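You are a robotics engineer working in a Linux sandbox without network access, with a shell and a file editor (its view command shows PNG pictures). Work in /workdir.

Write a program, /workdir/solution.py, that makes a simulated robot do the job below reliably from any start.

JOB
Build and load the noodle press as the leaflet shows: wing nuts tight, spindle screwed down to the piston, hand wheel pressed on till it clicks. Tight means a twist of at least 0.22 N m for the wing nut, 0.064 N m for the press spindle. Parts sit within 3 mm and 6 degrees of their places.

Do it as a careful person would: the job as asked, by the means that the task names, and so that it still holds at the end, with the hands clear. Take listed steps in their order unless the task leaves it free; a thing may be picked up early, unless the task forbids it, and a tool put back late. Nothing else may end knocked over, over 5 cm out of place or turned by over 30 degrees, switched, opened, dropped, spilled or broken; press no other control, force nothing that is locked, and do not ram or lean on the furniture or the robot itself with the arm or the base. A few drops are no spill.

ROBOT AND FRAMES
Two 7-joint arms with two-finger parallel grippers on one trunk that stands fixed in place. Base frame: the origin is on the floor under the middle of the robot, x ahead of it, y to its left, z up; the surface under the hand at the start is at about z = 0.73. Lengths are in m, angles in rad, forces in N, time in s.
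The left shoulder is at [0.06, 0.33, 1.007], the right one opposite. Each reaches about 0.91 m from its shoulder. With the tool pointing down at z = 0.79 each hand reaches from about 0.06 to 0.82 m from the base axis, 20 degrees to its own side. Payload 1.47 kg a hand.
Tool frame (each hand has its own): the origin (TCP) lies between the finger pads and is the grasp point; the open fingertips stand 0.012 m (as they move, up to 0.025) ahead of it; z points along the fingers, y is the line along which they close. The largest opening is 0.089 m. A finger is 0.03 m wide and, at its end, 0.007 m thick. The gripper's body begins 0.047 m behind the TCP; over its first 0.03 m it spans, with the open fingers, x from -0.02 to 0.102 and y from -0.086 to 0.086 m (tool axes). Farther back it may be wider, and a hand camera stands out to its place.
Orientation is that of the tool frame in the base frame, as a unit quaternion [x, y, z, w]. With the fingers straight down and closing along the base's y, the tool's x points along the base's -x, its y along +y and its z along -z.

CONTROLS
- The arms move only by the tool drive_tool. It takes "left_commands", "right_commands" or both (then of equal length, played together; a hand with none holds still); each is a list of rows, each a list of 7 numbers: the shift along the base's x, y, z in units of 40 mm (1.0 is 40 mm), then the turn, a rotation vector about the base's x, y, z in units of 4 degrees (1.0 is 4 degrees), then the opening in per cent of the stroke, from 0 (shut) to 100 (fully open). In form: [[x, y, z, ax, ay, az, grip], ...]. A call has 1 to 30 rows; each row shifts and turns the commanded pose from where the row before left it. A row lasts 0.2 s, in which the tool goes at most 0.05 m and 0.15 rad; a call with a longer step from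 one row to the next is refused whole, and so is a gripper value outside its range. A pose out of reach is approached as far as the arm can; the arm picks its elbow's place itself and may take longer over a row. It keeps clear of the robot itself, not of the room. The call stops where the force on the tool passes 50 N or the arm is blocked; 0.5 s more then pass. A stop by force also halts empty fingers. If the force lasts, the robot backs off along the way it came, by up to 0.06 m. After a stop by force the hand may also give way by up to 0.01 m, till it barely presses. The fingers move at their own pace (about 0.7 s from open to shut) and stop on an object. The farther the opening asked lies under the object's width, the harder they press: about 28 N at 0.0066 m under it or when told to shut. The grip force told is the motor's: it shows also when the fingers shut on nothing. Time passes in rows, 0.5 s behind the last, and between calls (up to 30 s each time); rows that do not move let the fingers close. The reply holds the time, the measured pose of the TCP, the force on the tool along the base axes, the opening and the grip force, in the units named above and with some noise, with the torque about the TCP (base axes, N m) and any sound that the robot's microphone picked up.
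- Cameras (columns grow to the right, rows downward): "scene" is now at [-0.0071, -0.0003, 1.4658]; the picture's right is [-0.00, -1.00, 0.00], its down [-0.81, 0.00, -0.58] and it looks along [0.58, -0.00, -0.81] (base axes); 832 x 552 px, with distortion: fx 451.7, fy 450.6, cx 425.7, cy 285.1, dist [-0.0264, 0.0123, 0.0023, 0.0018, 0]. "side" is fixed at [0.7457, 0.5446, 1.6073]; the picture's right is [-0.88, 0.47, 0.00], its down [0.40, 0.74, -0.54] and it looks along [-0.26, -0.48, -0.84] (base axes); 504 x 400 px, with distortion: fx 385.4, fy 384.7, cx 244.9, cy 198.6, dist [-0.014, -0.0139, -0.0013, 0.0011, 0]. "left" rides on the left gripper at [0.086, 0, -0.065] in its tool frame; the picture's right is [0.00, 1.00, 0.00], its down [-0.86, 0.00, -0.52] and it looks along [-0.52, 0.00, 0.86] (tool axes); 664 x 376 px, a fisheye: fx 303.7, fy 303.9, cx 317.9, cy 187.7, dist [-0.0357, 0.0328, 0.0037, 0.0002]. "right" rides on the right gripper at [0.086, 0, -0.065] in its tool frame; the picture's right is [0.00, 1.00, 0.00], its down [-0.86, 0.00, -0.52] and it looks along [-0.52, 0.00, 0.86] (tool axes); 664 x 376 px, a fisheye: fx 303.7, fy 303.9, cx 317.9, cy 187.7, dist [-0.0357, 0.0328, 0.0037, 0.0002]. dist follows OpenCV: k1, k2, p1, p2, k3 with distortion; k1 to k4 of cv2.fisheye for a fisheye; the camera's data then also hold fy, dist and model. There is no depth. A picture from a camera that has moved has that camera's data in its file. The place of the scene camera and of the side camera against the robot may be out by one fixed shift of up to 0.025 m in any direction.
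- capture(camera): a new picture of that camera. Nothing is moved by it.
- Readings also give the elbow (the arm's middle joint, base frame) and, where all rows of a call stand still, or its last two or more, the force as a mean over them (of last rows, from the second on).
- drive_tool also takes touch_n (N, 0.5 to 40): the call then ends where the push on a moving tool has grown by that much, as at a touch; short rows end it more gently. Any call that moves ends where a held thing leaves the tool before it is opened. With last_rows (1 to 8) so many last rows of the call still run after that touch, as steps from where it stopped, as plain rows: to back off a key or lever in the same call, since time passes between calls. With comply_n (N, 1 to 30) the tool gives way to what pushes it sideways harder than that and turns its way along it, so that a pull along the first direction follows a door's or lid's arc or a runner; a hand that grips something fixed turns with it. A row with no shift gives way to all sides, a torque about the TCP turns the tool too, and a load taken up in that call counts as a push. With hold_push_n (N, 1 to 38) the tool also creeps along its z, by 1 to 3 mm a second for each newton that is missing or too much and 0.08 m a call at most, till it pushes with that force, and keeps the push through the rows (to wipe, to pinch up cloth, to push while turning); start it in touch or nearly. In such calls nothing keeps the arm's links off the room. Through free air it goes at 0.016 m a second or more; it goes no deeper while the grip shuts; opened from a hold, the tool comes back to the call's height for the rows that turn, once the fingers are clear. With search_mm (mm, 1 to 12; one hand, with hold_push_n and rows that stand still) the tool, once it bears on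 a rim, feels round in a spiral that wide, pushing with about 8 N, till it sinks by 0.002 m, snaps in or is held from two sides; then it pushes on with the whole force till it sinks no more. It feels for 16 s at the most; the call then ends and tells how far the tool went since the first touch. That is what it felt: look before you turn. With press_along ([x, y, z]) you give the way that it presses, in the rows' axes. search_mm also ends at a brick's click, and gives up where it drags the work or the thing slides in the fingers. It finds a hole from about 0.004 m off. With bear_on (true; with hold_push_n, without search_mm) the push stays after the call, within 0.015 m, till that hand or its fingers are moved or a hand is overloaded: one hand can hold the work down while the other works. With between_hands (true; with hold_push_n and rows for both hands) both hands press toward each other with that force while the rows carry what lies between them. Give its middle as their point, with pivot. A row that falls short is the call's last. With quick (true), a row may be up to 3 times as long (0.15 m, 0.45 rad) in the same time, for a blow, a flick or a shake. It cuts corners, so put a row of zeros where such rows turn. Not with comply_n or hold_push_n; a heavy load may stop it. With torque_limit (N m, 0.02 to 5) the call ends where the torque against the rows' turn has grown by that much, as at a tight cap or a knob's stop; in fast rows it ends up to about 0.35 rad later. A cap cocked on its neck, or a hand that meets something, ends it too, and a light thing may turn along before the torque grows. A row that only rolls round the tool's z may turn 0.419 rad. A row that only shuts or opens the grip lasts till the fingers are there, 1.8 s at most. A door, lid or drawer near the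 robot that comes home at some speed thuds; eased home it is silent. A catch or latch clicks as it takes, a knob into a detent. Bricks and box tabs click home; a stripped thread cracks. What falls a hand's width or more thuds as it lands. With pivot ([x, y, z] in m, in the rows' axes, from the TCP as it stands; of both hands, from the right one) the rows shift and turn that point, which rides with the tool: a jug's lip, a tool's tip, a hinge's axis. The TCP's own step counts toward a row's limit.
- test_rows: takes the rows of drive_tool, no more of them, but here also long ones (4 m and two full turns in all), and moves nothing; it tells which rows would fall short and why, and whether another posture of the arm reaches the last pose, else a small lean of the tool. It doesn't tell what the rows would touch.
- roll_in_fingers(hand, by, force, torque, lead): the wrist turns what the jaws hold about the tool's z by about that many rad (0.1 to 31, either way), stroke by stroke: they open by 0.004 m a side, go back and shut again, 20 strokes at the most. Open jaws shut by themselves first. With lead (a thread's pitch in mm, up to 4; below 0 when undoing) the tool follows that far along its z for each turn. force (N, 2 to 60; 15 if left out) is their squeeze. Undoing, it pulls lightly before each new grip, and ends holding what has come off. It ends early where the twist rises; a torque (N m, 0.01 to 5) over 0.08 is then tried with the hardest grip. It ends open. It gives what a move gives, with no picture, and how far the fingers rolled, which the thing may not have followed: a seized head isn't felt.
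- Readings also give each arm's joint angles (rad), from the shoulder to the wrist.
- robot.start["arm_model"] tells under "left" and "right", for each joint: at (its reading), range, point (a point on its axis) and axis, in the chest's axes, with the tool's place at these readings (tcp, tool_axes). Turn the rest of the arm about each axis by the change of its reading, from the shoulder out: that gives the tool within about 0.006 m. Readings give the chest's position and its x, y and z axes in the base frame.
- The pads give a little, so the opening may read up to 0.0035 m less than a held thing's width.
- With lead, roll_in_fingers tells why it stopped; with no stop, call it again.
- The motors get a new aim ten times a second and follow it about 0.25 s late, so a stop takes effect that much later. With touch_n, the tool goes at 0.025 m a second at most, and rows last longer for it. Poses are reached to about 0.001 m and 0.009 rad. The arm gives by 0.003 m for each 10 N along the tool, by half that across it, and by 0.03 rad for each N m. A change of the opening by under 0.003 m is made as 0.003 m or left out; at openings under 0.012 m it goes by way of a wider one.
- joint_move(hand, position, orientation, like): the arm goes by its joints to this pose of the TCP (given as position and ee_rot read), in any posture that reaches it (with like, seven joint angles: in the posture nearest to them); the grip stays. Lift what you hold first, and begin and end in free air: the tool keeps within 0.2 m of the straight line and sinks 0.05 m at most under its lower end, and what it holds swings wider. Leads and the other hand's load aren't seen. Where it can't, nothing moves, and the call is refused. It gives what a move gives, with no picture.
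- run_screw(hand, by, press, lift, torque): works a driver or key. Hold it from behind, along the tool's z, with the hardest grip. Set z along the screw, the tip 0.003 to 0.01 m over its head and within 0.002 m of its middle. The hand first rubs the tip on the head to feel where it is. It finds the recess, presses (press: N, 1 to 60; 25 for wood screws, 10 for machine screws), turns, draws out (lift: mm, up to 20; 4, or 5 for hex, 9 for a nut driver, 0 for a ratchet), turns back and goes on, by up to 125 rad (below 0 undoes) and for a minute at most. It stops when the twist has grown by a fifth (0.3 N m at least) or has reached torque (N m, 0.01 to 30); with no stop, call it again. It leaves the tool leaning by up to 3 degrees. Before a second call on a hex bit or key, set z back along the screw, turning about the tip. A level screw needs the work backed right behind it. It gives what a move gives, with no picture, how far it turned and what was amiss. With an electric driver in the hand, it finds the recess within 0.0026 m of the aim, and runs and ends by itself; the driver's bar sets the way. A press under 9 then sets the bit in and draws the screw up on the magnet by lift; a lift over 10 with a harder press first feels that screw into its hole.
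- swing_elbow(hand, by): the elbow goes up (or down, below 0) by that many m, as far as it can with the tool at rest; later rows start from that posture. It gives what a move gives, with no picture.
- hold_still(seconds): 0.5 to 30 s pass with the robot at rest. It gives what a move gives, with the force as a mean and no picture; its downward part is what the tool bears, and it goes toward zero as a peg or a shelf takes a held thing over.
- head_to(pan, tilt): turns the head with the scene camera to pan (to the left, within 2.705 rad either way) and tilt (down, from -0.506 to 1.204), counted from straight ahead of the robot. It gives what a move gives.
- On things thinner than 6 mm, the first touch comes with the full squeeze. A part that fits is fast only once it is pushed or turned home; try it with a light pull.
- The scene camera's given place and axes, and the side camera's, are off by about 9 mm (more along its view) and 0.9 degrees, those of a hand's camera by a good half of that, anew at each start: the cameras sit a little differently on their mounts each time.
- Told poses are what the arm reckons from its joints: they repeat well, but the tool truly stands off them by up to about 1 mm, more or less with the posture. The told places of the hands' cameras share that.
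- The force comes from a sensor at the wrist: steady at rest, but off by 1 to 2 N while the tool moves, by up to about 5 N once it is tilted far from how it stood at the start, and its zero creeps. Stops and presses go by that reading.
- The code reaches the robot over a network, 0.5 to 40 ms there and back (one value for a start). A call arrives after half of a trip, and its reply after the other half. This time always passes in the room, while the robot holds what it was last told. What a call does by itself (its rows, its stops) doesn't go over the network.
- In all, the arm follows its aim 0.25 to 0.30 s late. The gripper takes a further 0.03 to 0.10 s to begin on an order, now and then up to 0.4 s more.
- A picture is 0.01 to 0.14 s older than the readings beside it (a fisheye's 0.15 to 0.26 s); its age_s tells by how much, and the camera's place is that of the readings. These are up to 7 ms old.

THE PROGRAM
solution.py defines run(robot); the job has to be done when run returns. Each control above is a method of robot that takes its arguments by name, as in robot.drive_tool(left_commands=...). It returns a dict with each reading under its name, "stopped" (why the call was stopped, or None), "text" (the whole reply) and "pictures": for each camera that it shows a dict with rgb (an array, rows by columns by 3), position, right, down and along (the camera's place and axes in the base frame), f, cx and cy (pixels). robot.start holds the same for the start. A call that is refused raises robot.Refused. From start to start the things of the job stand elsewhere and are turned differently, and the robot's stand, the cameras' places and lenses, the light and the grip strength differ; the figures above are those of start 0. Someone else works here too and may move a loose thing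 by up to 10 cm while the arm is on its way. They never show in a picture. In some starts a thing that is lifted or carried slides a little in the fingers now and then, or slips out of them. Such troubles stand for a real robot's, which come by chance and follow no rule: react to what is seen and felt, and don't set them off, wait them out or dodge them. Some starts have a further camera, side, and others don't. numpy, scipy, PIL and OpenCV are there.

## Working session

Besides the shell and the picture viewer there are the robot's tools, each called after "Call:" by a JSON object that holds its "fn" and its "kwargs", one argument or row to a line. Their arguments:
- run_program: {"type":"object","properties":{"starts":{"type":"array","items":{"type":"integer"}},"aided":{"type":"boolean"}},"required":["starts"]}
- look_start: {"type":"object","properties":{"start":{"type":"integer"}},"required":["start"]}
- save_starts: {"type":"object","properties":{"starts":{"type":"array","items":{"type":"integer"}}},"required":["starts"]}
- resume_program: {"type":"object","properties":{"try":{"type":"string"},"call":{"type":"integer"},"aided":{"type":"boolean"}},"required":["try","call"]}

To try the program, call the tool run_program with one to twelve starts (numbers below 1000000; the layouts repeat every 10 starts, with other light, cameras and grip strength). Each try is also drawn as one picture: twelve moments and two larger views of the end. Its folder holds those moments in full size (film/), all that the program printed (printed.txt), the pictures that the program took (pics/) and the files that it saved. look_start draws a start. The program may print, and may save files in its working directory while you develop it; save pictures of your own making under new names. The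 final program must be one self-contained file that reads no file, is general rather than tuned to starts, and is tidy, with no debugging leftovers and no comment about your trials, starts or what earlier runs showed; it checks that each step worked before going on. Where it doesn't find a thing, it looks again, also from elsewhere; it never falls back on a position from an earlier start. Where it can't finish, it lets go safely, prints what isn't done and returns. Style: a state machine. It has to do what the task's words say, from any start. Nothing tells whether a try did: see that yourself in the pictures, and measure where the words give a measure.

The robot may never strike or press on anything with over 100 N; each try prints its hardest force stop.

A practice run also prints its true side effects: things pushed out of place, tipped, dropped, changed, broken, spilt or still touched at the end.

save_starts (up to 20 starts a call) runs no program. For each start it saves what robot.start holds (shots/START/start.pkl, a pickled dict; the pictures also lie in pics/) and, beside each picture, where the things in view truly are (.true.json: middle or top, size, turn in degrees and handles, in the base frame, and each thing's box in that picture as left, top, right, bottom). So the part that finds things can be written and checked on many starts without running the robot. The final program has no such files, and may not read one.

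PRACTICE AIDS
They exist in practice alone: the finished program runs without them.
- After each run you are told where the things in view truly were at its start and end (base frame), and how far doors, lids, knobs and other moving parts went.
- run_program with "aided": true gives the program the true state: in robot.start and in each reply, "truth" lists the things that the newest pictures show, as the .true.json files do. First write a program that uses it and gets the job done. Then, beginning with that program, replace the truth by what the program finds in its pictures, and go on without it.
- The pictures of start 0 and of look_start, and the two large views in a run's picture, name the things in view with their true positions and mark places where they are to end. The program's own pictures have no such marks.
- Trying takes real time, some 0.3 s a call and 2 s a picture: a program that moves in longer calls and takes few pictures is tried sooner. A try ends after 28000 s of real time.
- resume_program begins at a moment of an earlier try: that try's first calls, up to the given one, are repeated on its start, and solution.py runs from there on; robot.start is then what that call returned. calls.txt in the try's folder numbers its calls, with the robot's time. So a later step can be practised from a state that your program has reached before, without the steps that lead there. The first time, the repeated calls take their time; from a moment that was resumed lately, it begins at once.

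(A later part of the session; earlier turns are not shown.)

```bash
cd /workdir && cat src/60_arm* src/70_plan*
```

```text
# ---------------------------------------------------------------- the arms

SHOULDER = np.array([0.06, 0.33, 1.007])
ARM_SPAN = 0.640
WRIST_RANGE = np.radians(155)


class Trouble(Exception):
    """Something did not go as planned; the job takes stock and tries again."""


def pointing(position, heading, lean=0.0, roll=0.0):
    """A tool pose: the camera toward the heading, the gripper leaning toward the camera and rolled sideways."""
    return frame(position) @ turn("ZYX", heading, lean, 180 + roll)


def plumb(position, tool):
    """A tool pose that points straight down and closes along the same line as the given one."""
    return standing(*position, yaw_of(tool)) @ turn("y", 180)


def line(start, goal, step, turn_step=0.12):
    """The poses along the shortest way from the start to the goal, the start left out."""
    twist = np.r_[goal[:3, 3] - start[:3, 3], Rotation.from_matrix(goal[:3, :3] @ start[:3, :3].T).as_rotvec()]
    count = int(max(np.linalg.norm(twist[:3]) / step, np.linalg.norm(twist[3:]) / turn_step)) + 1
    return [twisted(start, twist * (k + 1) / count) for k in range(count)]


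class Arm:
    def __init__(self, robot, name, side):
        self.robot, self.name, self.side = robot, name, side
        self.shoulder = SHOULDER * (1, side, 1)
        self.opening, self.sounds = FULL_OPENING, ""
        self.read(robot.start)
        self.aim = self.pose
        picture = robot.start["pictures"][name]
        self.mount = frame((picture["position"] - self.pose[:3, 3]) @ camera_axes(picture))

    def read(self, reply):
        self.reply = reply
        self.pose = frame(reply[f"{self.name}_position"], Rotation.from_quat(reply[f"{self.name}_ee_rot"]).as_matrix())
        self.width = reply[f"{self.name}_width"]
        self.squeeze = reply[f"{self.name}_finger_force"]
        self.force = np.array(reply.get(f"{self.name}_mean force", reply[f"{self.name}_contact_force"]))
        self.torque = np.array(reply[f"{self.name}_torque"])
        self.joints = reply[f"{self.name}_joint angles"]
        self.sounds += "".join(line for line in reply["text"].splitlines() if "heard" in line)

    @property
    def wrist_roll(self):
        return np.degrees(self.posture(self.aim)[6])

    @property
    def elbow_drift(self):
        return abs(self.joints[2])

    def grips(self, grasp):
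        return abs(self.width - (grasp.shut or grasp.width)) < 0.004 and self.squeeze > 1.2

    def wrist(self, tools):
        """Where the wrist's middle stands for these tool poses: it sits off the tool's axis, toward the shoulder."""
        along = tools[..., :3, 2]
        flange = tools[..., :3, 3] - 0.247 * along
        inward = self.shoulder - flange
        inward = inward - (inward * along).sum(-1, keepdims=True) * along
        return flange + 0.076 * inward / np.linalg.norm(inward, axis=-1, keepdims=True)

    def stretch(self, tools):
        return np.linalg.norm(self.wrist(tools) - self.shoulder, axis=-1)

    def bearing(self, tools):
        away = tools[..., :3, 3] - 0.247 * tools[..., :3, 2] - self.shoulder
        return np.arctan2(away[..., 1], away[..., 0])

    def posture(self, tools):
        """Tool poses as position, swing away from straight down and roll of the wrist."""
        along = tools[..., :3, 2]
        axis = np.cross(-UP, along)
        sine = np.linalg.norm(axis, axis=-1, keepdims=True) + 1e-12
        swing = axis / sine * np.arctan2(sine, -along[..., 2:])
        level = Rotation.from_rotvec(-swing).apply(np.array(tools[..., :3, 0]))
        roll = wrapped(np.arctan2(level[..., 1], level[..., 0]) - self.bearing(tools), 2 * np.pi)
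        return np.concatenate([tools[..., :3, 3], swing, roll[..., None]], -1)

    def tool_in(self, posture):
        swung = frame(posture[:3], Rotation.from_rotvec(posture[3:6]).as_matrix())
        return swung @ pointing((0, 0, 0), np.degrees(posture[6] + self.bearing(swung @ turn("x", 180))))

    def drawn_in(self, tool):
        """The pose, brought toward the shoulder as far as it takes to be in reach."""
        away = (self.wrist(tool) - self.shoulder) * (1, 1, 0)
        return shifted(tool, -1.1 * max(self.stretch(tool) - ARM_SPAN, 0) * away / np.linalg.norm(away))

    def sweep(self, start, goal):
        """The poses from the start to the goal on a way that never winds the wrist past its end."""
        first, last = self.posture(start), self.posture(goal)
        if gap(start, self.aim) < 0.3 and np.trace(start[:3, :3].T @ self.aim[:3, :3]) > 2.99:
            first[6] = self.side * self.joints[6] + wrapped(first[6] - self.side * self.joints[6], 2 * np.pi)
        change = last - first
        turning = np.linalg.norm(change[3:6]) + abs(change[6] + self.bearing(goal) - self.bearing(start))
        count = int(max(np.linalg.norm(change[:3]) / 0.035, turning / 0.125)) + 1
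        return [self.drawn_in(self.tool_in(first + change * k / count)) for k in range(1, count)] + [goal]

    def rows(self, poses):
        steps = zip([self.aim, *poses], poses)
        grip = float(np.clip(100 * self.opening / FULL_OPENING, 0, 100))
        return [[*((b[:3, 3] - a[:3, 3]) / 0.04).tolist(),
                 *(Rotation.from_matrix(b[:3, :3] @ a[:3, :3].T).as_rotvec(degrees=True) / 4).tolist(), grip] for a, b in steps]

    def drive(self, poses, **options):
        """Goes through the poses, a row for each; tells why the arm stopped on the way, if it did."""
        for first in range(0, len(poses), 30):
            batch = poses[first:first + 30]
            self.read(self.robot.drive_tool(**{f"{self.name}_commands": self.rows(batch)}, **options))
            self.aim = batch[-1]
            if self.reply["stopped"] or gap(self.aim, self.pose) > 0.012:
                self.aim = self.pose
                return self.reply["stopped"] or "the arm fell short"
        return None

    def follow(self, poses):
        """Goes through the poses in free air and comes to rest."""
        dense = [pose for a, b in zip([self.aim, *poses], poses) for pose in line(a, b, 0.045, 0.14)]
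        stopped = self.drive(dense + poses[-1:] * 3)
        if stopped:
            raise Trouble(stopped)
        self.aim = line(self.aim, self.pose, np.inf, np.inf)[0] if gap(self.aim, self.pose) > 0.003 else self.eased()

    def eased(self):
        """The aim, moved part of the way to the reading: the joints' coarse steps average out, a lasting offset does not."""
        turn_off = Rotation.from_matrix(self.pose[:3, :3] @ self.aim[:3, :3].T).as_rotvec()
        return twisted(self.aim, 0.35 * np.r_[self.pose[:3, 3] - self.aim[:3, 3], turn_off])

    def move(self, goal, step=0.015):
        self.follow(line(self.aim, goal, step, 0.08))

    def feel(self, goal, step, push=3.5):
        """Goes toward the goal until the tool touches something; tells whether it did."""
        stopped = self.drive(line(self.aim, goal, step, 0.03) + [goal], touch_n=push)
        if stopped and "force on the tool" not in stopped:
            raise Trouble(stopped)
        return bool(stopped)

    def with_roll(self, tool, degrees):
        """The pose, turned about the tool's axis till the wrist's roll is that many degrees."""
        return tool @ turn("z", np.degrees(self.posture(tool)[6]) - degrees)

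    def roll(self, degrees, pace, advance=0.0, **options):
        """Turns the tool about its own axis and moves it along it; tells why it stopped early, if it did."""
        shares = (*spaced(0, 1, pace / abs(degrees))[1:], 1, 1)
        return self.drive([self.aim @ frame(share * advance * UP) @ turn("z", share * degrees) for share in shares], **options)

    def raise_elbow(self):
        """Brings the elbow back over the line from the shoulder to the hand; it drifts sideways as the arm works."""
        like = np.array(self.joints)
        like[[0, 2, 4, 6]] = -self.side * self.bearing(self.aim), 0, 0, self.side * self.posture(self.aim)[6]
        self.read(self.robot.joint_move(hand=self.name, position=self.aim[:3, 3].tolist(), like=like.tolist(),
                                        orientation=Rotation.from_matrix(self.aim[:3, :3]).as_quat().tolist()))

    def resting_twist(self):
        """The torque about the upright, as the mean of a few readings at rest."""
        twists = [self.torque[2]]
        for _ in range(2):
            self.drive([self.aim])
            twists.append(self.torque[2])
        return np.mean(twists)

    def set_opening(self, opening):
        self.opening = min(opening, FULL_OPENING)
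        self.drive([self.aim] * 3)

    def look(self):
        picture = self.robot.capture(camera=self.name)["pictures"][self.name]
        return View(picture, self.pose, self.width, self.mount)


# ---------------------------------------------------------------- grasps

@dataclass(frozen=True)
class Patch:
    """Where the pads may press on a part: a rectangle across the closing line, in the part's frame turned by the yaw.
    The pads must cover the least height of it. A soft part has an opening of its own to shut to."""
    width: float
    zs: tuple
    xs: tuple = (0.0, 0.0)
    y: float = 0.0
    yaw: float = 0.0
    roll: float = 0.0
    cost: float = 0.0
    least: float = 0.0045
    shut: float = 0.0
    rough: bool = False


@dataclass(frozen=True, eq=False)
class Grasp:
    """The tool's pose in the part's frame. A rough grasp will do to move the part, but not to fit it."""
    pose: np.ndarray
    width: float
    cost: float
    shut: float = 0.0
    rough: bool = False
    by_wall: bool = False


def bar_patches(nearest):
    return [Patch(0.021, (0.001, EYE), (x - 0.014, x + 0.014), roll=roll, cost=5 * abs(x), least=least, rough=bool(roll))
            for middle in (nearest, 0.063) for x in (-middle, middle) for roll, least in ((0, 0.005), (-11, 0.003), (11, 0.003))]


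REVERSIBLE = ("short pillar", "long pillar", "barrel", "dough", "piston", "seal", "yoke")
FITTED_FROM_ABOVE = ("wing nut", "spindle", "wheel")
DIE_PATCHES = [Patch(0.052, (0.0135, 0.024))]
PATCHES = {
    "bowl": [Patch(0.006, (0.014, 0.029), y=side * 0.0405, roll=-side * 12) for side in SIDES],
    "sieve": [Patch(0.059, (0.005, 0.038))],
    "short pillar": [Patch(0.0246, (0.015, 0.050))],
    "long pillar": [Patch(0.0246, (0.030, 0.070))],
    "yoke": bar_patches(0.047),
    "bridge": [*bar_patches(0.034), Patch(0.032, (0.0125, 0.020), yaw=90, least=0.0035, rough=True),
               *[Patch(0.032, (0.002, 0.020), roll=roll, cost=abs(roll) / 25, least=0.008, rough=True) for roll in (-20, 0, 20)]],
    "brass die": DIE_PATCHES,
    "copper die": DIE_PATCHES,
    "black die": DIE_PATCHES,
    "seal": [Patch(0.040, (-0.006, 0.004), yaw=90, least=0.007, shut=0.017, rough=True)],
    "barrel": [Patch(0.040, (0.015, 0.050))],
    "dough": [Patch(0.032, (0.025, 0.046), shut=0.0272)],
    "piston": [Patch(0.033, (0.004, 0.024))],
    "wing nut": [Patch(0.018, (0.0015, 0.010), least=0.003), *[Patch(0.041, (0.009, 0.021), yaw=yaw, cost=0.5, rough=True) for yaw in (75, 90, 105)]],
    "spindle": [Patch(0.028, (0.052, 0.064)), Patch(0.012, (0.010, 0.048), cost=1.0, rough=True)],
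    "wheel": [Patch(0.058, (0.002, 0.013))],
}

# The seal keeps its shape only when taken by its wall, one finger inside it, whose corners then bear on the ring.
WALL_WIDTH = 0.0112
WALL_GRASP = Grasp(pointing((0, 0.020 - WALL_WIDTH / 2, 0.0015 + fingertip(WALL_WIDTH)), 0), WALL_WIDTH, 1.0, by_wall=True)


def covered_height(patch, tips):
    """How much of the patch the pads cover with the fingertips at this pose: its mean height, on the worse side."""
    xs, zs = spaced(*patch.xs, 0.002), spaced(*patch.zs, 0.0005)
    local = carry(np.linalg.inv(tips), grid(patch.y + patch.width / 2 * np.array(SIDES), xs, zs)[:, [1, 0, 2]])
    covered = (np.abs(local[:, 0]) < 0.0145) & (local[:, 2] < -PAD_SETBACK) & (local[:, 2] > -0.03)
    return np.ptp(patch.zs) * covered.reshape(2, -1).mean(1).min()


@functools.cache
def grasps(kind):
    """All the ways to hold a part, the surest first. The more of a patch the pads cover, the surer the hold."""
    found, itself = [WALL_GRASP] * (kind == "seal"), Obstacles(SHAPES[kind].skin)
    leans = np.arange(-112.5, 113, 7.5) if SHAPES[kind].round else np.arange(-52.5, 53, 7.5)
    for patch in PATCHES[kind]:
        tall = np.ptp(patch.zs) > 0.025
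        for lean, aside, height in itertools.product(leans, [0] if tall else [0, -0.007, 0.007, -0.011, 0.011],
                                                     np.arange(*patch.zs, 0.006 if tall else 0.002)):
            deeper = min(0.008, 0.4 * patch.width) * (abs(lean) > 55)
            tips = pointing((np.mean(patch.xs), patch.y, height), 0, lean, patch.roll) @ frame((aside, 0, deeper))
            pose = turn("z", patch.yaw) @ tips @ frame((0, 0, -fingertip(patch.width)))
            covered = covered_height(patch, tips)
            if covered > patch.least and itself.room(pose[None], patch.width + 0.005).min() > 0.0005:
                rough = patch.rough or (kind in FITTED_FROM_ABOVE and (lean, aside) != (0, 0))
                found.append(Grasp(pose, patch.width, patch.cost + 3 * np.exp(-covered / 0.007) + 25 * abs(aside), patch.shut, rough))
    return sorted(found, key=lambda grasp: grasp.cost)


def alike_poses(kind, pose):
    """The poses in which the part looks the same as in this one."""
    shape, poses = SHAPES[kind], [pose]
    if kind in REVERSIBLE and tilt_of(pose) > 45:
        poses.append(pose @ frame(shape.high[2] * UP) @ turn("x", 180))
    if shape.round and tilt_of(pose) > 5:
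        poses = [pose @ turn("z", np.degrees(np.arctan2(pose[2, 1], pose[2, 0]))) for pose in poses]
    return np.array([pose @ turn("z", yaw) for pose in poses for yaw in range(0, 360, 15 if shape.round else 180)])


# ---------------------------------------------------------------- room to move

ROOMY = 0.025
HOVER = 0.07
GROUND = 0.0012
CRUISING_HEIGHT = TABLE + 0.125


class Obstacles:
    """Points on everything that the hand must keep clear of."""

    def __init__(self, points):
        self.points = points

    def around(self, place, radius=0.25):
        return Obstacles(self.points[(np.abs(self.points - place).max(1) < radius) | (self.points[:, 2] > TABLE + 0.15)])

    def sparse(self):
        cells = np.floor(self.points / 0.012).astype(int) @ (1, 1000, 1000000)
        return Obstacles(self.points[np.unique(cells, return_index=True)[1]])

    def distances(self, shape, poses, most=ROOMY):
        """For each pose of the shape and each of its solids: how far it is at least from the nearest point."""
        local = (self.points - poses[:, None, :3, 3]) @ poses[:, :3, :3]
        close = np.ones(local.shape[:2], bool)
        for axis in range(3):
            close &= (local[..., axis] > shape.low[axis] - most) & (local[..., axis] < shape.high[axis] + most)
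        least, local, counts = np.full((len(poses), len(shape.solids)), most), local[close], close.sum(1)
        if len(local):
            distances = np.column_stack([solid.distance(local) for solid in shape.solids])
            least[counts > 0] = np.minimum.reduceat(distances, (np.cumsum(counts) - counts)[counts > 0]).clip(max=most)
        return least

    def room(self, tools, opening, most=ROOMY):
        """For each tool pose: the room around the fingers, and that around the rest of the hand."""
        distances = self.distances(hand_shape(round(1000 * opening)), tools, most)
        return np.column_stack([distances[:, FINGERS].min(1), np.delete(distances, FINGERS, 1).min(1)])

    def passable(self, tools, opening):
        """A quick test that rules out the tool poses in which the hand is plainly in the way."""
        rooms = np.minimum(self.sparse.room(tools, opening, 0.005), ground_room(tools, opening) - (GROUND, 0.004))
        return (rooms > (0, 0.004)).all(1)

    def forearm_room(self, arm, tool):
        wrist, tall = arm.wrist(tool), self.sparse.points[self.sparse.points[:, 2] > TABLE + 0.06]
        joints = np.array([carry(tool, (0, 0, -0.2)), carry(tool, (0, 0, -0.26)),
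                           *(wrist + share * (arm.shoulder - wrist) for share in (0, 0.1, 0.2, 0.3, 0.4))])
        return min(np.sqrt(((tall[:, None] - joints) ** 2).sum(2).min(initial=1)), joints[:, 2].min() - TABLE) - 0.06


def ground_room(tools, opening):
    """For each tool pose: how high the fingers and the rest of the hand stand over the table."""
    vertices = [solid.vertices for solid in hand_shape(round(1000 * opening)).solids]
    lowest = np.column_stack([(tools[:, 2, :3] @ corners.T).min(1) for corners in vertices]) + tools[:, 2, 3:] - TABLE
    return np.column_stack([lowest[:, FINGERS].min(1), np.delete(lowest, FINGERS, 1).min(1)])


def tightness(fingers, body):
    """The cost of so little room around the hand."""
    if fingers < 0.001 or body < 0.004:
        return np.inf
    return 0.6 * max(1 - fingers / 0.005, 0) ** 2 + 2.5 * max(1 - body / 0.02, 0) ** 2


def strain(arm, tools):
    """The cost of these tool poses for the arm."""
    postures, stretch = arm.posture(tools), arm.stretch(tools)
    swing, roll = np.degrees(np.linalg.norm(postures[:, 3:6], axis=1)), np.abs(postures[:, 6])
    outward = ((tools[:, :3, 3] - arm.shoulder) * tools[:, :3, 2])[:, :2].sum(1)
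    across = np.maximum(-arm.side * tools[:, 1, 3], 0)
    cost = (across + 0.4 * (swing / 45) ** 2 + 1.5 * np.maximum(1 - (ARM_SPAN - stretch) / 0.03, 0) ** 2
            + 0.2 * (roll / WRIST_RANGE) ** 4 + 2 * np.maximum(-outward, 0) + 2 * np.maximum(0.35 - stretch, 0))
    return np.where((stretch < ARM_SPAN) & (stretch > 0.22) & (roll < WRIST_RANGE) & (swing < 80), cost, np.inf)


@dataclass
class Stance:
    """How the hand takes or leaves a part: the part's pose, how wide the fingers stand and how far the part is let fall."""
    cost: float
    part: np.ndarray = None
    opening: float = 0.0
    drop: float = 0.0


@dataclass
class Plan:
    arm: Arm
    thing: Thing
    grasp: Grasp
    take: Stance
    leave: Stance
    seat: "Seat"

    @property
    def cost(self):
        return self.grasp.cost + self.take.cost + self.leave.cost


@dataclass
class Seat:
    """Where a part is to go: the poses it may have there, the height at which it first meets what receives it,
    and how far it may be let slide down the rest of the way. From a seat that is not final it is taken again."""
    poses: np.ndarray
    mouth: float
    slide: float = 0.0
    final: bool = True
    on_press: bool = True


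def backed_off(tool, distance):
    return tool @ frame((0, 0, -distance))


class Planner:
    """Chooses the arm and the grasp with which one thing is taken from where it is and left at a seat."""

    def __init__(self, thing, others, clutter):
        self.thing = thing
        self.others = Obstacles(np.vstack([other.skin for other in others]))
        self.near = self.others.around(thing.middle)
        self.itself = Obstacles(thing.skin)
        self.clutter = Obstacles(clutter).around(thing.middle)
        self.poses = alike_poses(thing.kind, thing.pose)
        for stand in others:
            if (thing.kind, stand.kind) == ("seal", "stand") and tilt_of(thing.pose) < 5 and thing.middle[2] > TABLE + RIB:
                # Shut across its rib, the fingers would pull the seal off balance.
                self.poses = np.array([standing(*thing.pose[:3, 3], yaw_of(stand.pose) + yaw) for yaw in (0, 180)])
        self.taking = functools.cache(self.taking)

    def cost_to_take(self, arm, tool, width, opening):
        way = np.array([backed_off(tool, distance) for distance in (0, 0.02, 0.045, HOVER)])
        fingers, body = np.vstack([self.near.room(way, opening), self.near.room(way[:1], width),
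                                   self.itself.room(way, opening) + (0.001, 0.008)]).min(0)
        unknown = self.clutter.room(way[:1], opening).min()
        return tightness(fingers, min(body, self.near.forearm_room(arm, tool))) + 2 * np.clip(1 - unknown / 0.008, 0, 1)

    def taking(self, arm, grasp):
        tools = self.poses @ grasp.pose
        costs, best = strain(arm, tools), Stance(np.inf)
        order = np.argsort(costs)[:np.isfinite(costs).sum()]
        for k in order[self.near.passable(tools[order], grasp.width)]:
            for spare in (0.011,) if grasp.by_wall else (0.022, 0.012):
                cost, opening = costs[k] + 30 * (0.022 - spare), min(grasp.width + spare, FULL_OPENING)
                if cost < best.cost - 0.05:
                    cost += self.cost_to_take(arm, tools[k], grasp.width, opening)
                    best = min(best, Stance(cost, self.poses[k], opening), key=lambda stance: stance.cost)
        return best

    @staticmethod
    def cost_to_leave(near, arm, tool, width, opening, rise):
        down = np.array([shifted(tool, height * UP) for height in spaced(0, rise, 0.025)])
        away = np.array([backed_off(tool, distance) for distance in (0, 0.02, 0.05)])
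        fingers, body = np.vstack([near.room(down, width), near.room(away, opening)]).min(0)
        return tightness(fingers, min(body, near.forearm_room(arm, tool)))

    def leaving(self, arm, grasp, seat, near, budget):
        tools, best = seat.poses @ grasp.pose, Stance(budget)
        rise = seat.mouth - seat.poses[0, 2, 3] + 0.03
        costs = np.maximum(strain(arm, tools), strain(arm, frame(rise * UP) @ tools))
        opening = min(grasp.width + 0.009, FULL_OPENING)
        drops = np.array([drop for drop in DROPS if drop <= seat.slide])
        order = np.argsort(costs)[:(costs < budget).sum()]
        for k in order[near.passable(frame(drops[-1] * UP) @ tools[order], grasp.width)][:8]:
            raised = np.array([shifted(tools[k], drop * UP) for drop in drops])
            clear = near.passable(raised, grasp.width) if costs[k] < best.cost - 0.05 else []
            for drop, tool in list(zip(drops[clear], raised[clear]))[:3]:
                cost = costs[k] + 30 * drop
                if cost < best.cost - 0.05:
                    cost += self.cost_to_leave(near, arm, tool, grasp.width, opening, rise - drop)
                    best = min(best, Stance(cost, seat.poses[k], opening, drop), key=lambda stance: stance.cost)
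        return best

    def plan(self, arms, seat, shunned=(), limit=7.0):
        """The cheapest plan under the limit, or None. Shunned are the pairs of an arm and a grasp that have failed."""
        near, best = self.others.around(seat.poses[0, :3, 3] + 0.05 * UP), None
        usable = [grasp for grasp in grasps(self.thing.kind) if not (grasp.rough and seat.final)]
        held = np.array([grasp.pose for grasp in usable])
        options = []
        for arm in arms:
            taking, leaving = (strain(arm, (poses @ held[:, None]).reshape(-1, 4, 4)).reshape(len(held), -1).min(1)
                               for poses in (self.poses, seat.poses))
            options += [(grasp.cost + a + b, b, arm, grasp) for grasp, a, b in zip(usable, taking, leaving)]
        for least, leaving, arm, grasp in sorted(options, key=lambda option: option[0]):
            if least >= limit:
                break
            take = self.taking(arm, grasp)
            if grasp.cost + take.cost + leaving >= limit or (arm, grasp) in shunned:
                continue
            leave = self.leaving(arm, grasp, seat, near, limit - grasp.cost - take.cost)
            if leave.part is not None:
                best = Plan(arm, self.thing, grasp, take, leave, seat)
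                limit = 0.9 * best.cost - 0.1
        return best


DROPS = (0.0, 0.003, 0.006, 0.010, 0.014, 0.018, 0.022, 0.026, 0.030, 0.035, 0.040, 0.050, 0.060)


def route(arm, start, goal, obstacles, opening, load=None):
    """The lowest way from one tool pose to another that leaves room around the hand and its load (shape, pose in hand)."""
    def room(tools):
        tools = np.array(tools)
        carried = obstacles.sparse.distances(load[0], tools @ load[1]).min() if load else ROOMY
        return min(obstacles.sparse.room(tools, opening).min(), ground_room(tools, opening).min(), carried,
                   *(obstacles.forearm_room(arm, tool) for tool in tools))

    wanted, best = min(0.022, room([start, goal]) - 0.002), (-np.inf, None)
    lowest = 0.0 if gap(start, goal) < 0.05 else CRUISING_HEIGHT
    for height in [lowest, *np.arange(CRUISING_HEIGHT + 0.035, 1.1, 0.035)]:
        ends = [arm.drawn_in(shifted(pose, (height - pose[2, 3]) * UP)) if height > pose[2, 3] else pose for pose in (start, goal)]
        poses = line(start, ends[0], 0.03) + ends[:1] + arm.sweep(*ends) + ends[1:] + line(ends[1], goal, 0.03)
        least = room([pose for a, b in zip([start, *poses], poses) for pose in line(a, b, 0.02, 0.1)])
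        if least >= wanted:
            return poses
        best = max(best, (least, poses), key=lambda option: option[0])
    if best[0] < min(wanted, 0.006):
        raise Trouble("there is no free way for the hand")
    return best[1]
```

```bash
cd /workdir && cat src/30_view* src/40_mount* src/50_find*; cat devtail.py
```

```text
# ---------------------------------------------------------------- pictures

SHADES = np.float32([[1 / 3, 1 / 3, 1 / 3], [1, -1, 0], [0, 1, -1]])


def sampled(image, pixels):
    flat = pixels.reshape(-1, 2).astype(np.float32)
    padded = np.resize(flat, (-(-len(flat) // 1024), 1024, 2))
    values = cv2.remap(image, padded, None, cv2.INTER_LINEAR, borderMode=cv2.BORDER_REPLICATE)
    return values.reshape(-1, *image.shape[2:])[:len(flat)].reshape(*pixels.shape[:-1], *image.shape[2:]).astype(np.float32)


def as_bytes(*shares):
    return (255 * np.dstack(shares) + 0.5).astype(np.uint8)


def camera_axes(picture):
    return Rotation.from_matrix(np.column_stack([picture["right"], picture["down"], picture["along"]])).as_matrix()


class View:
    """One picture of a hand camera, with the hand's pose and opening when it was taken."""

    def __init__(self, picture, tool, opening, mount):
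        self.pose = frame(tool[:3, 3], camera_axes(picture)) @ mount
        self.tool, self.opening = tool, opening
        self.focal = np.array([picture["f"], picture["fy"]])
        self.centre = np.array([picture["cx"], picture["cy"]])
        self.lens = np.r_[np.asarray(picture["dist"])[::-1], 1.0]
        self.rgb = np.asarray(picture["rgb"])
        smooth = cv2.GaussianBlur(self.rgb.astype(np.float32), (0, 0), 0.8)
        dx, dy = (cv2.Sobel(smooth, cv2.CV_32F, *order, scale=1 / 8) for order in ((1, 0), (0, 1)))
        tensor = np.dstack([(dx * dx).sum(2), (dx * dy).sum(2), (dy * dy).sum(2), (0.025 * (smooth.mean(2) + 40)) ** 2])
        self.tensor = (tensor * np.minimum(8, 32000 / (tensor[..., 0] + tensor[..., 2] + 1))[..., None]).round().astype(np.int16)
        self.smooth = smooth.round().astype(np.uint8)
        self.open_sky = self.unmasked()

    @property
    def eye(self):
        return self.pose[:3, 3]

    def table(self):
        """The colour of the bare table in this picture."""
        pixels = self.project(grid(spaced(0.25, 0.78, 0.008), spaced(-0.4, 0.45, 0.008), [TABLE]))
        colours = sampled(self.smooth, pixels[self.covers(pixels)])
        wooden = (colours[:, 0] > 1.1 * colours[:, 2]) & (colours[:, 0] > 0.9 * colours[:, 1]) & (colours[:, 1] > 60)
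        return np.median(colours[wooden], 0) if wooden.sum() > 50 else np.array([165.0, 148.0, 115.0])

    def tint(self, colours):
        """For each colour: its brightness, red over green and green over blue, as logarithms against the table's."""
        return np.log((colours + np.float32(8)) / np.float32(self.table + 8)) @ SHADES.T

    def outline(self, things, wanted=lambda solid: True):
        """1 where the wanted solids of the things lie in the picture."""
        mask = np.zeros(self.rgb.shape[:2], np.uint8)
        for thing in things:
            for solid in filter(wanted, thing.shape.solids):
                pixels = self.project(carry(thing.pose, solid.patches))
                for spot in pixels.round().astype(np.int32):
                    cv2.fillConvexPoly(mask, cv2.convexHull(spot), 1)
        return cv2.dilate(mask, np.ones((5, 5)))

    def hide(self, thing):
        self.open_sky = self.open_sky * (1 - self.outline([thing]))

    def project(self, points):
        eye, axes, lens, focal, centre = (values.astype(points.dtype) for values in
                                          (self.eye, self.pose[:3, :3], self.lens, self.focal, self.centre))
        local = (points - eye) @ axes
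        across = np.hypot(local[..., 0], local[..., 1]) + 1e-12
        angle = np.minimum(np.arctan2(across, local[..., 2]), 1.5)
        return local[..., :2] * (angle * np.polyval(lens, angle * angle) / across)[..., None] * focal + centre

    def rays(self, pixels):
        """Unit directions in the camera's own axes."""
        flat = (pixels - self.centre) / self.focal
        bent = np.linalg.norm(flat, axis=1) + 1e-12
        angle = bent
        for _ in range(8):
            angle = bent / np.polyval(self.lens, angle * angle)
        return np.column_stack([flat * (np.sin(angle) / bent)[:, None], np.cos(angle)])

    def unmasked(self):
        """1 where the picture shows the room, 0 on the fingers and outside the lens's circle."""
        mask = np.zeros(self.rgb.shape[:2], np.uint8)
        cv2.circle(mask, tuple(int(c) for c in self.centre), int(1.03 * self.focal[0]), 1, -1)
        mask[:2] = mask[-2:] = mask[:, :2] = mask[:, -2:] = 0
        for solid in finger_shape(round(1000 * self.opening)).solids:
            outline = cv2.convexHull(self.project(carry(self.tool, solid.edges()[:, :3])).astype(np.int32))
            cv2.fillConvexPoly(mask, outline, 0)
        return cv2.erode(mask, np.ones((5, 5)))

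    def covers(self, pixels):
        return sampled(self.open_sky, pixels) > 0.5

    def nearness(self, points, distance):
        """A weight for each point: 1 up to the distance from the camera, falling quickly beyond."""
        away = points - np.float32(self.eye)
        return np.minimum(distance ** 2 / np.einsum("...i,...i", away, away), 1) ** 2


class Edges:
    """The visible edges of a shape in one view, each with the picture's edges that lie across it."""

    def __init__(self, view, shape, pose, others, reach, held=False):
        local = shape.edges(carry(np.linalg.inv(pose), view.eye))
        points, tangents = carry(pose, local[:, :3]), local[:, 3:] @ pose[:3, :3].T
        pixels = view.project(points)
        along = view.project(points + 1e-4 * tangents) - pixels
        scale = np.linalg.norm(view.focal) / np.sqrt(2) / np.linalg.norm(points - view.eye, axis=1)
        length = np.linalg.norm(along, axis=1)
        seen = (length > 0.25e-4 * scale) & (view.covers(pixels) | held)
        blockers = [(shape, pose), *others] + [(finger_shape(round(1000 * view.opening)), view.tool)] * held
        for blocker, where in blockers:
            seen[seen] = ~blocker.hides(where, points[seen], view.eye - 0.03 * (view.eye - pose[:3, 3]))
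        self.view, self.points, self.pixels, self.scale = view, points[seen], pixels[seen], scale[seen]
        self.normals = along[seen, ::-1] * (1, -1) / length[seen, None]
        moved = np.stack([view.project(self.points + 1e-4 * axis) - self.pixels for axis in np.eye(3)], 1)
        self.slopes = (moved * self.normals[:, None]).sum(2) / 1e-4
        self.offsets, self.weights = self.crossings(int(reach * scale.max()) + 4) if seen.any() else [np.zeros((0, 6))] * 2

    def crossings(self, span):
        """Offsets (pixels) and weights of the six clearest picture edges along each normal."""
        steps = np.arange(-span, span + 1)
        xx, xy, yy, noise = np.moveaxis(
            sampled(self.view.tensor, self.pixels[:, None] + steps[:, None] * self.normals[:, None]), 2, 0)
        nx, ny = self.normals[:, :1], self.normals[:, 1:]
        energy = np.maximum(xx * nx * nx + 2 * xy * nx * ny + yy * ny * ny, 0)
        clarity = np.maximum(2 * energy - xx - yy, 0) / (xx + yy + 3 * noise)
        before, here, after = (np.sqrt(energy[:, k:len(steps) - 2 + k]) for k in range(3))
        weights = clarity[:, 1:-1] * ((here > before) & (here >= after))
        offsets = steps[1:-1] + np.clip(0.5 * (after - before) / np.maximum(2 * here - before - after, 1e-6), -0.5, 0.5)
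        best = np.argsort(-weights, axis=1)[:, :6]
        return np.take_along_axis(offsets, best, 1), np.take_along_axis(weights, best, 1)

    def jacobian(self, origin):
        """How each edge moves across itself, in pixels, as the shape shifts and turns about the origin."""
        return np.hstack([self.slopes, np.cross(self.points - origin, self.slopes)])


def agreement(offsets, weights, moves, blur):
    return weights * np.exp(-0.5 * ((offsets - moves[..., None]) / blur) ** 2)


def aligned(jacobian, offsets, weights, start, stiffness, blurs):
    """The parameters that lay the model's edges on the picture's, by soft matching with a shrinking blur."""
    step = start
    for blur in blurs:
        match = agreement(offsets, weights, jacobian @ step, blur)
        total = match.sum(1)
        target, trust = (match * offsets).sum(1) / (total + 1e-9), total / (total + 0.15)
        step = np.linalg.solve(jacobian.T @ (jacobian * trust[:, None]) + np.diag(stiffness), jacobian.T @ (trust * target))
    return step


ON_TABLE = np.eye(6)[[0, 1, 5]]
SLIDING = np.eye(6)[:2]
SHIFTING = np.eye(6)[:3]
UPRIGHT = np.eye(6)[[0, 1, 2, 5]]
FREE = np.eye(6)


def fit(shape, pose, views, freedoms, reach, others=(), held=False):
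    """The pose, within reach of the given one, whose edges match the views best, and the share that match."""
    score, turning = 0.0, np.abs(freedoms[:, 3:]).sum(1) > 0
    for scan in (reach, 0.0015, 0.0):
        edges = [Edges(view, shape, pose, others, scan, held) for view in views]
        offsets, weights = np.vstack([e.offsets for e in edges]), np.vstack([e.weights for e in edges])
        if len(offsets) < 12:
            return pose, 0.0
        jacobian = np.vstack([e.jacobian(pose[:3, 3]) for e in edges]) @ freedoms.T
        step = np.zeros(len(freedoms))
        if scan > 0.0015:
            pitch = max(0.0007, scan / 8)
            trials = grid(*[spaced(-scan, scan, pitch)] * 2)
            few = slice(None, None, 1 + len(offsets) // 400)
            blur = max(1.0, 0.6 * pitch * np.concatenate([e.scale for e in edges]).mean())
            trials = np.pad(trials, ((0, 0), (0, len(freedoms) - 2)))
            spread = np.where(turning, scan / shape.radius, scan) / 2
            for narrowing in (1.0, 0.5, 0.25, 0.0) if len(freedoms) > 2 else (0.0,):
                scores = agreement(offsets[few], weights[few], trials @ jacobian[few].T, blur).max(2).mean(1)
                leaders = trials[np.argsort(-scores)[:10]]
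                trials = np.vstack([leaders, np.repeat(leaders, 25, 0) + narrowing * spread * noise(250, len(freedoms))])
            step = leaders[0]
        stiffness = np.where(turning, 1 / 0.1 ** 2, 1 / 0.003 ** 2)
        step = aligned(jacobian, offsets, weights, step, stiffness, [2.0] * 4 + [1.4] * 4 + [1.0] * 5 if scan else [0.9] * 5)
        pose = twisted(pose, step @ freedoms)
        score = float(agreement(offsets, weights, jacobian @ step, 1.0).max(1).mean())
    return pose, score


# ---------------------------------------------------------------- how a camera sits on its mount

def matched_rays(views):
    """For each spot that two views both show: the two views' numbers and their rays toward it."""
    sift = cv2.SIFT_create(contrastThreshold=0.02, enable_precise_upscale=True)
    found = [sift.detectAndCompute(cv2.cvtColor(v.rgb, cv2.COLOR_RGB2GRAY), v.open_sky) for v in views]
    rays = [view.rays(cv2.KeyPoint_convert(spots)) for view, (spots, _) in zip(views, found)]
    pairs = [(i, j, rays[i][best.queryIdx], rays[j][best.trainIdx])
             for i, j in itertools.combinations(range(len(views)), 2)
             for best, second in cv2.BFMatcher().knnMatch(found[i][1], found[j][1], k=2)
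             if best.distance < 0.75 * second.distance]
    return [np.array(column) for column in zip(*pairs)]


def mount_error(views):
    """The correction to the camera's pose that makes the rays of its views meet."""
    first, second, first_rays, second_rays = matched_rays(views)
    told = np.array([view.pose for view in views])

    def misses(twist):
        poses = told @ twisted(np.eye(4), twist)
        a = np.einsum("nij,nj->ni", poses[first, :3, :3], first_rays)
        b = np.einsum("nij,nj->ni", poses[second, :3, :3], second_rays)
        between = poses[second, :3, 3] - poses[first, :3, 3]
        spread = np.sqrt((np.cross(a, between) ** 2 + np.cross(b, between) ** 2).sum(1))
        return views[0].focal[0] * (np.cross(a, b) * between).sum(1) / spread

    twist = np.zeros(6)
    for gate, scale in ((25, 3), (5, 1), (2.5, 0.5)):
        kept = np.abs(misses(twist)) < gate
        twist = least_squares(lambda x: misses(x)[kept], twist, loss="cauchy", f_scale=scale, x_scale=1e-3).x
    return twisted(np.eye(4), twist)


def landmarks(views):
    """The points of the room on which two views agree."""
    first, second, first_rays, second_rays = matched_rays(views)
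    poses = np.array([view.pose for view in views])
    a = np.einsum("nij,nj->ni", poses[first, :3, :3], first_rays)
    b = np.einsum("nij,nj->ni", poses[second, :3, :3], second_rays)
    between, normal = poses[second, :3, 3] - poses[first, :3, 3], np.cross(a, b)
    sine = np.linalg.norm(normal, axis=1) + 1e-9
    depth = (np.cross(between, b) * normal).sum(1) / sine ** 2
    good = (np.abs((between * normal).sum(1)) < 0.002 * sine) & (depth > 0) & (sine > 0.17)
    return (poses[first, :3, 3] + depth[:, None] * a)[good]


def find_leaflet(views):
    """The leaflet is the sloping plane that holds the most landmarks."""
    points = landmarks(views)
    points = points[(points[:, 2] > TABLE + 0.025) & (np.abs(points[:, 1]) < 0.42)]
    samples = points[RANDOM.integers(len(points), size=(300, 3))]
    normals = np.cross(samples[:, 1] - samples[:, 0], samples[:, 2] - samples[:, 0])
    normals /= np.linalg.norm(normals, axis=1, keepdims=True) + 1e-12
    near = np.abs(points @ normals.T - (samples[:, 0] * normals).sum(1)) < 0.002
    points = points[near[:, (near.sum(0) * (np.abs(normals[:, 2]) > 0.2)).argmax()]]
    points = points[cKDTree(points).query(points, 12)[0][:, -1] < 0.025]
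    middle = points.mean(0)
    normal = np.linalg.svd(points - middle, full_matrices=False)[2][2]
    normal *= np.sign(normal[0])
    pose = standing(middle[0], middle[1], TABLE, np.degrees(np.arctan2(normal[1], normal[0])))
    across = (points - middle) @ pose[:3, 1]
    foot = (middle[2] - TABLE) * normal[2] / np.linalg.norm(normal[:2])
    return Thing("leaflet", pose @ frame((foot, (across.min() + across.max()) / 2, 0)))


# ---------------------------------------------------------------- finding things

CHART_STEP = 0.0015
WORK_AREA = ((0.24, 0.96), (-0.54, 0.54))


class Chart:
    """Where the views agree on edges in level planes over an area, and the circles that these edges form."""

    def __init__(self, views, area):
        self.views, self.area = views, area
        self.xs, self.ys = (np.arange(*span, CHART_STEP) for span in area)
        self.planes = {}

    def plane(self, height):
        """Each edge as a complex number: its clearness, at twice the angle of its normal."""
        level = round(height / 0.002)
        if level not in self.planes:
            self.planes[level] = np.vstack([self.strip(self.xs[first:first + 120], level * 0.002)
                                            for first in range(0, len(self.xs), 120)])
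        return self.planes[level]

    def strip(self, xs, height):
        points = grid(xs, self.ys, [height]).reshape(len(xs), len(self.ys), 3).astype(np.float32)
        total, weights = 0, 0.05
        for view in self.views:
            pixels = view.project(points)
            flat = sampled(view.smooth, pixels)
            dx, dy = (cv2.Sobel(flat, cv2.CV_32F, *order, scale=1 / 8) for order in ((0, 1), (1, 0)))
< truncated lines 288-378 >
        span, step = shape.radius + 0.03, 0.002
        axes = [np.arange(c - span, c + span, step) for c in spot[:2]] + [np.arange(TABLE - step, TABLE + 0.08, step)]
        volume = self.at(grid(*axes)).reshape(*map(len, axes))
        inside, around = (RANDOM.permutation(points)[:80] - shape.middle for points in (shape.skin, shape.halo))
        probes, signs = np.vstack([0.85 * inside, around]), np.r_[np.ones(len(inside)), -0.6 * np.ones(len(around))]
        free = np.array([0, 0, 1.0]) if upright else np.ones(3)
        turns = Rotation.from_rotvec(3 * free * noise(4000, 3))
        places = spot + shape.radius / 3 * noise(4000, 3)
        for spread in (0.005, 0.003, 0.002, 0.001, 0.0):
            points = np.float32(probes) @ np.float32(turns.inv().as_matrix())
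            resting = TABLE - points[:, :len(inside), 2].min(1) / 0.85
            places[:, 2] = TABLE + shape.middle[2] if upright else np.maximum(places[:, 2], resting)
            points += (places - [axis[0] for axis in axes])[:, None]
            cells = [(points[..., k] / step + 0.5).astype(np.int16).clip(0, len(axes[k]) - 1) for k in range(3)]
            scores = volume[tuple(cells)] @ signs
            leaders = np.argsort(-scores)[:60]
            kin = np.repeat(leaders, 25)
            turns = Rotation.from_rotvec(spread / shape.radius * 1.5 * free * noise(len(kin), 3)) * turns[kin]
            places = places[kin] + spread * noise(len(kin), 3)
        return frame(places[0], turns[0].as_matrix()) @ frame(-shape.middle)


def fitted(thing, views, known, reach, freedoms=None, least_colour=0.0):
    """The thing at the pose near its own that the views bear out best, with a score for edges and colour together."""
    if freedoms is None:
        freedoms = FREE if tilt_of(thing.pose) > 5 or thing.kind == "spindle" else SLIDING if thing.shape.round else ON_TABLE
    others = [other for other in known if other is not thing and other.kind != "leaflet"]
    views = best_views(views, thing)
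    if not views:
        return replace(thing, score=0.0)
    pose, score = fit(thing.shape, thing.pose, views, freedoms, reach, [(other.shape, other.pose) for other in others])
    moved = replace(thing, pose=pose)
    moved.score = score * np.clip(2 * colour_match(moved, views, others), least_colour, 1) ** 0.5
    return moved


def tracked(thing, views, known, reach, freedoms=None):
    """As fitted, for a thing that is known to be about there: the hand's shadow may have changed its colour."""
    return fitted(thing, views, known, reach, freedoms, least_colour=0.6)


def plausible(thing, known):
    """Whether the thing would rest steadily, without sharing its room with the table or with a known thing."""
    skin = thing.skin
    near = [other for other in known if np.linalg.norm(other.middle - thing.middle) < other.shape.radius + thing.shape.radius]
    borne = np.any([skin[:, 2] < TABLE + 0.0035] + [other.holds(skin, 0.0035) for other in near], 0)
    if not borne.any() or skin[:, 2].min() < TABLE - 0.004:
        return False
    steady = cv2.pointPolygonTest(cv2.convexHull(np.float32(skin[borne, :2])), skin[:, :2].mean(0), True) > -0.005
    return steady and not any(o.holds(skin, -0.0015).mean() > 0.04 or o.holds(skin, 0.001).mean() > 0.4 for o in near)


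def by_rims(kind, chart, known):
    """Upright candidates, from the circles of their top faces."""
    shape = SHAPES[kind]
    floors = [TABLE, TABLE + RIB] if kind == "seal" else [TABLE]
    places = [place for floor in floors for place in chart.circles(shape.solids[0], floor, 14 if kind == "base" else 9)]
    poses = [frame(place) if shape.round else chart.headings(shape, place) for place in places]
    return [fitted(Thing(kind, pose), chart.views, known, 0.003) for pose in poses]


def tipped(thing, views, known):
    """The best of the poses that are found by tipping a lying thing about either of its ends."""
    for height, angle in 2 * list(itertools.product((0.8, 0.3), (-0.7, -0.4, -0.15, 0.15, 0.4, 0.7))):
        level = np.cross(UP, thing.pose[:3, 2]) + 0.05 * noise(3)
        hinge = frame(carry(thing.pose, height * thing.shape.high[2] * UP))
        pose = twisted(hinge, np.r_[0, 0, 0, angle * level / np.linalg.norm(level)]) @ np.linalg.inv(hinge) @ thing.pose
        other = fitted(replace(thing, pose=pose), views, known, 0.005, FREE)
        thing = max(thing, other, key=lambda thing: thing.score + 0.1 * plausible(thing, known))
    return thing


def by_colour(kind, views, area, known, upright):
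    """Candidates from patches of the thing's colour, upright or lying any way."""
    shape = SHAPES[kind]
    tinge = Tinge(views, shape.solids[0].colour, known)
    found = [fitted(Thing(kind, tinge.pose_near(shape, spot, upright)), views, known, 0.005, None if upright else FREE)
             for spot in tinge.spots(area, 6)]
    return found if upright else [tipped(thing, views, known) for thing in sorted(found, key=lambda thing: -thing.score)[:3]]


def find(kind, count, chart, known):
    """Up to so many things of the kind in the chart's area, besides the known ones."""
    ways = [lambda: by_rims(kind, chart, known),
            lambda: by_colour(kind, chart.views, chart.area, known, True),
            lambda: by_colour(kind, chart.views, chart.area, known, False)]
    found = []
    for way in ways[{"wing nut": 1, "dough": 1, "spindle": 2}.get(kind, 0):]:
        for thing in sorted(way() if len(found) < count else [], key=lambda thing: -thing.score):
            if len(found) < count and thing.score > sure(kind) and plausible(thing, known + found):
                found.append(thing)
    return found


def sure(kind):
    """The score from which a thing counts as seen."""
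    return 0.25 if kind in ("dough", "spindle", "wing nut") else 0.36


def find_clutter(views, known):
    """Points on the edges of things that are not part of the job: no view shows them empty, most show an edge."""
    maps = []
    for view in views:
        tint = view.tint(view.smooth)
        bare = np.maximum(likeness(tint, "table"), likeness(tint, "side table")) > 0.15
        empty = np.maximum(cv2.erode(bare.astype(np.uint8), np.ones((5, 5))), view.outline(known))
        edged = view.tensor[..., 0] + view.tensor[..., 2] > 4 * view.tensor[..., 3]
        maps.append(np.dstack([empty, edged, np.ones_like(empty)]) * view.open_sky[..., None])
    found = []
    for height in TABLE + np.arange(0.008, 0.14, 0.004):
        points = np.float32(grid(spaced(0.28, 0.92, 0.004), spaced(-0.62, 0.62, 0.004), [height]))
        votes = np.zeros((len(points), 2), np.float32)
        for view, shown in zip(views, maps):
            if len(points):
                shown = sampled(shown, view.project(points))
                points, votes = points[shown[:, 0] < 0.5], (votes + shown[:, 1:])[shown[:, 0] < 0.5]
        found.append(points[(votes[:, 1] > 3.5) & (votes[:, 0] > 0.85 * votes[:, 1])])
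    return np.vstack(found)




# ================= DEV
import pickle, time, traceback, os
np.set_printoptions(precision=2, suppress=True, linewidth=200)
cv2.setNumThreads(1)
import ctypes
    for _f in ('scipy_openblas_set_num_threads64_', 'scipy_openblas_set_num_threads', 'openblas_set_num_threads'):
        if hasattr(ctypes.CDLL(_l), _f): getattr(ctypes.CDLL(_l), _f)(1)
LOG = open('log.txt', 'w', buffering=1)
def log(*a): LOG.write(' '.join(map(str, a)) + '\n')
class Proxy:
    def __init__(s, r, n=0): s.r = r; s.n = n; s.start = dict(r.start, pictures=pickle.load(open('/workdir/shots/0/start.pkl', 'rb'))['pictures']) if RESUME else r.start; s.Refused = r.Refused; s.t = r.start['time']; s.truth = None
    def __getattr__(s, name):
        if name.startswith('__'): raise AttributeError(name)
        f = getattr(s.r, name)
        def call(**k):
            s.n += 1
            try: r = f(**k)
            except s.Refused as e: log(f'  #{s.n} {name} REFUSED', e); raise
            h = k.get('hand') or ('left' if 'left_commands' in k else 'right')
            if name == 'capture': log(f'  #{s.n} capture'); s.truth = r.get('truth')
            elif name == 'test_rows': log(f'  #{s.n} test', r['text'][:300].replace('\n', ' '))
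            else:
                s.t = r['time']
                extra = [l for l in r['text'].split('\n') if not l.startswith(('left_', 'right_', 'time', 'chest', 'head', 'stopped')) and 'joints allow' not in l]
                o = {a: b for a, b in k.items() if not a.endswith('commands')}
                log(f"  #{s.n} t{r['time']:.0f} {'' if name == 'drive_tool' else name} {h[0]} n{len(k.get(h + '_commands', []))} {o or ''}", r[h + '_position'], 'F', r.get(h + '_mean force', r[h + '_contact_force']), 'T', r[h + '_torque'], 'w', r[h + '_width'], r[h + '_finger_force'], 'q', np.degrees(np.array(r[h + '_joint angles'])[[0, 1, 2, 4, 6]]).round().astype(int), (r['stopped'] or '')[:70], *extra)
            return r
        return call
LOOKS = []
TN = {'noodle press base':'base','noodle bowl':'bowl','bamboo sieve':'sieve','ring yoke':'yoke','press bridge':'bridge','red seal':'seal','brass barrel':'barrel','rice dough':'dough','wooden piston':'piston'}
_look = Arm.look
def look(self):
    v = _look(self); v.n = self.robot.n; T = self.robot.truth
    LOOKS.append(dict(n=v.n, arm=self.name, tool=v.tool, opening=v.opening, mount=self.mount, state=getattr(JOB, 'now', ''), kind=JOB.plan and JOB.plan.thing.kind, held=None if JOB.held is None else JOB.held.copy(), things=[(t.kind, t.pose.copy()) for t in JOB.bench.things], truth=T))
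    if T and JOB.plan and JOB.now not in ('search', 'survey', 'approach'):
        th = JOB.plan.thing if JOB.held is None else JOB.in_hand
        ds = [(np.array(t['centre']) - th.middle) * 1e3 for t in (T['things'] if isinstance(T, dict) else T) if TN.get(t['name'], t['name']) == th.kind and 'centre' in t]
        if ds: log('    truth-belief', min(ds, key=np.linalg.norm).round(1))
    return v
Arm.look = look
_fitted = fitted
def fitted(thing, views, known, reach, freedoms=None, least_colour=0.0):
    r = _fitted(thing, views, known, reach, freedoms, least_colour)
    if JOB.now not in ('survey', 'search') or (JOB.plan and thing is JOB.plan.thing): log(f'    fit {thing.kind} {r.score:.2f} d', (r.pose[:3, 3] - thing.pose[:3, 3]) * 1e3, 'rot', Rotation.from_matrix(r.pose[:3, :3] @ thing.pose[:3, :3].T).as_rotvec(degrees=True), 'at', r.pose[:3, 3].round(4).tolist())
    return r
_sight_hold = Job.sight_hold
def sight_hold(self, view, held, reach):
    r = _sight_hold(self, view, held, reach)
    log(f'    inhand {r.kind} {reach} {r.score:.2f} d', (r.pose[:3, 3] - held[:3, 3]) * 1e3, 'rot', Rotation.from_matrix(r.pose[:3, :3] @ held[:3, :3].T).as_rotvec(degrees=True))
    return r
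Job.sight_hold = sight_hold
def desc(arm, t):
    p = arm.posture(t); return f"sw{np.degrees(np.linalg.norm(p[3:6])):.0f} r{np.degrees(p[6]):.0f} s{arm.stretch(t):.3f}"
def snapshot(job):
    B = job.bench
    return dict(things=[(t.kind, t.pose) for t in B.things], clutter=B.clutter, placed=[B.things.index(t) for t in B.built], fastened=job.fastened, mounts=[a.mount for a in job.arms], aims=[a.aim for a in job.arms], openings=[a.opening for a in job.arms], n=job.robot.n)
def restore(job, d):
    B = job.bench; B.things = [Thing(k, p) for k, p in d['things']]; B.clutter = d['clutter']; B.built = [B.things[i] for i in d.get('placed', [])]
    job.fastened = d.get('fastened', False); job.robot.n = d.get('n', 0)
    for a, m in zip(job.arms, d['mounts']): a.mount = m
    for a, aim, o in zip(job.arms, d.get('aims', []), d.get('openings', [])): a.aim, a.opening = aim, o
SNAPS = []
def wrap(name):
    f = getattr(Job, name)
    def g(self):
        self.now = name; t0 = time.process_time(); n0 = self.robot.n; done = len(self.bench.built)
        if name == 'choose':
            SNAPS.append(snapshot(self)); save()
            if done >= STOP or self.robot.t - self.robot.start['time'] > TMAX: return self.finish
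        log(f'{name} [{done}] {self.step.kind} #{self.robot.n}')
        try: r = f(self)
        except Trouble as e: log('  TROUBLE', e); raise
        if name == 'choose' and self.plan:
            p = self.plan; G = p.grasp.pose; tip = carry(G, (0, 0, fingertip(p.grasp.width))); z = G[:3, 2]
            log(f"  PLAN {p.thing.kind} {'F' if p.seat.final else 'P' if p.seat.on_press else 'S'} {p.arm.name} cost {p.cost:.1f} ({p.grasp.cost:.1f} {p.take.cost:.1f} {p.leave.cost:.1f}) w {p.grasp.width} lean {np.degrees(np.arctan2(-z[0],-z[2])):.0f}/{np.degrees(np.arcsin(z[1])):.0f} tip {(tip*1e3).round()} drop {p.leave.drop} | {desc(p.arm,p.take.part@G)} | {desc(p.arm,p.leave.part@G)} cpu {time.process_time()-t0:.1f}")
        if name in ('insert', 'screw', 'tighten'):
            d = (self.in_hand.pose - self.plan.leave.part)[:3, 3] * 1e3
            log(f'    height {self.plan.thing.kind}{"" if name == "insert" else " " + name} {d[2]:.1f} drop {self.plan.leave.drop*1e3} off', d[:2], 'calls', self.robot.n - n0, 'offset', np.array(self.bench.offset(self.in_hand, self.step)) * (1e3, 1e3, 1))
        if name in ('survey', 'search'): log('  found', [(t.kind, 'MISSING' if t.missing else '', t.middle.round(3).tolist(), round(tilt_of(t.pose))) for t in self.bench.things if name == 'survey' or t.missing or t is self.plan.thing], f'cpu {time.process_time()-t0:.1f}')
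        return r
    g.__name__ = name
    setattr(Job, name, g)
for _n in STATES:
    if hasattr(Job, _n): wrap(_n)
def save(): pickle.dump(dict(snaps=SNAPS, looks=LOOKS), open('dev.pkl', 'wb'))
def which(robot):
    import glob
    P = {int(f.split('/')[-2]): pickle.load(open(f, 'rb'))['pictures']['scene']['position'] for f in glob.glob('/workdir/shots/*/start.pkl')}
    return min(P, key=lambda k: np.abs(np.subtract(P[k], robot.start['pictures']['scene']['position'])).sum())
def print(*a): log('PRINT', *a)
def run(robot):
    import builtins
    log(os.getcwd())
    global JOB
    JOB = job = Job(Proxy(robot)); job.now = ''
    try:
        state = None
        if PRELOAD:
            job.k = which(robot); restore(job, pickle.load(open(f'/workdir/tmp/pre_{job.k}.pkl', 'rb'))); state = job.choose
        job.steps = [s for s in job.steps if s.kind not in SKIP]
        if RESUME:
            ds = [d for f in RESUME for d in pickle.load(open(f'/workdir/runs/{f}/dev.pkl', 'rb'))['snaps']]
            d = min(ds, key=lambda d: sum(np.abs(a.pose - aim).sum() for a, aim in zip(job.arms, d['aims'])))
            restore(job, d); state = job.choose
        EXPERIMENT(job, state) if EXPERIMENT else job.run(state)
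    except Exception:
        traceback.print_exc(file=LOG); builtins.print(traceback.format_exc()[-600:])
    save(); builtins.print('done', len(job.bench.built), 't', job.robot.t, 'cpu', round(time.process_time()), 'MB', __import__('resource').getrusage(0).ru_maxrss // 1024)
```

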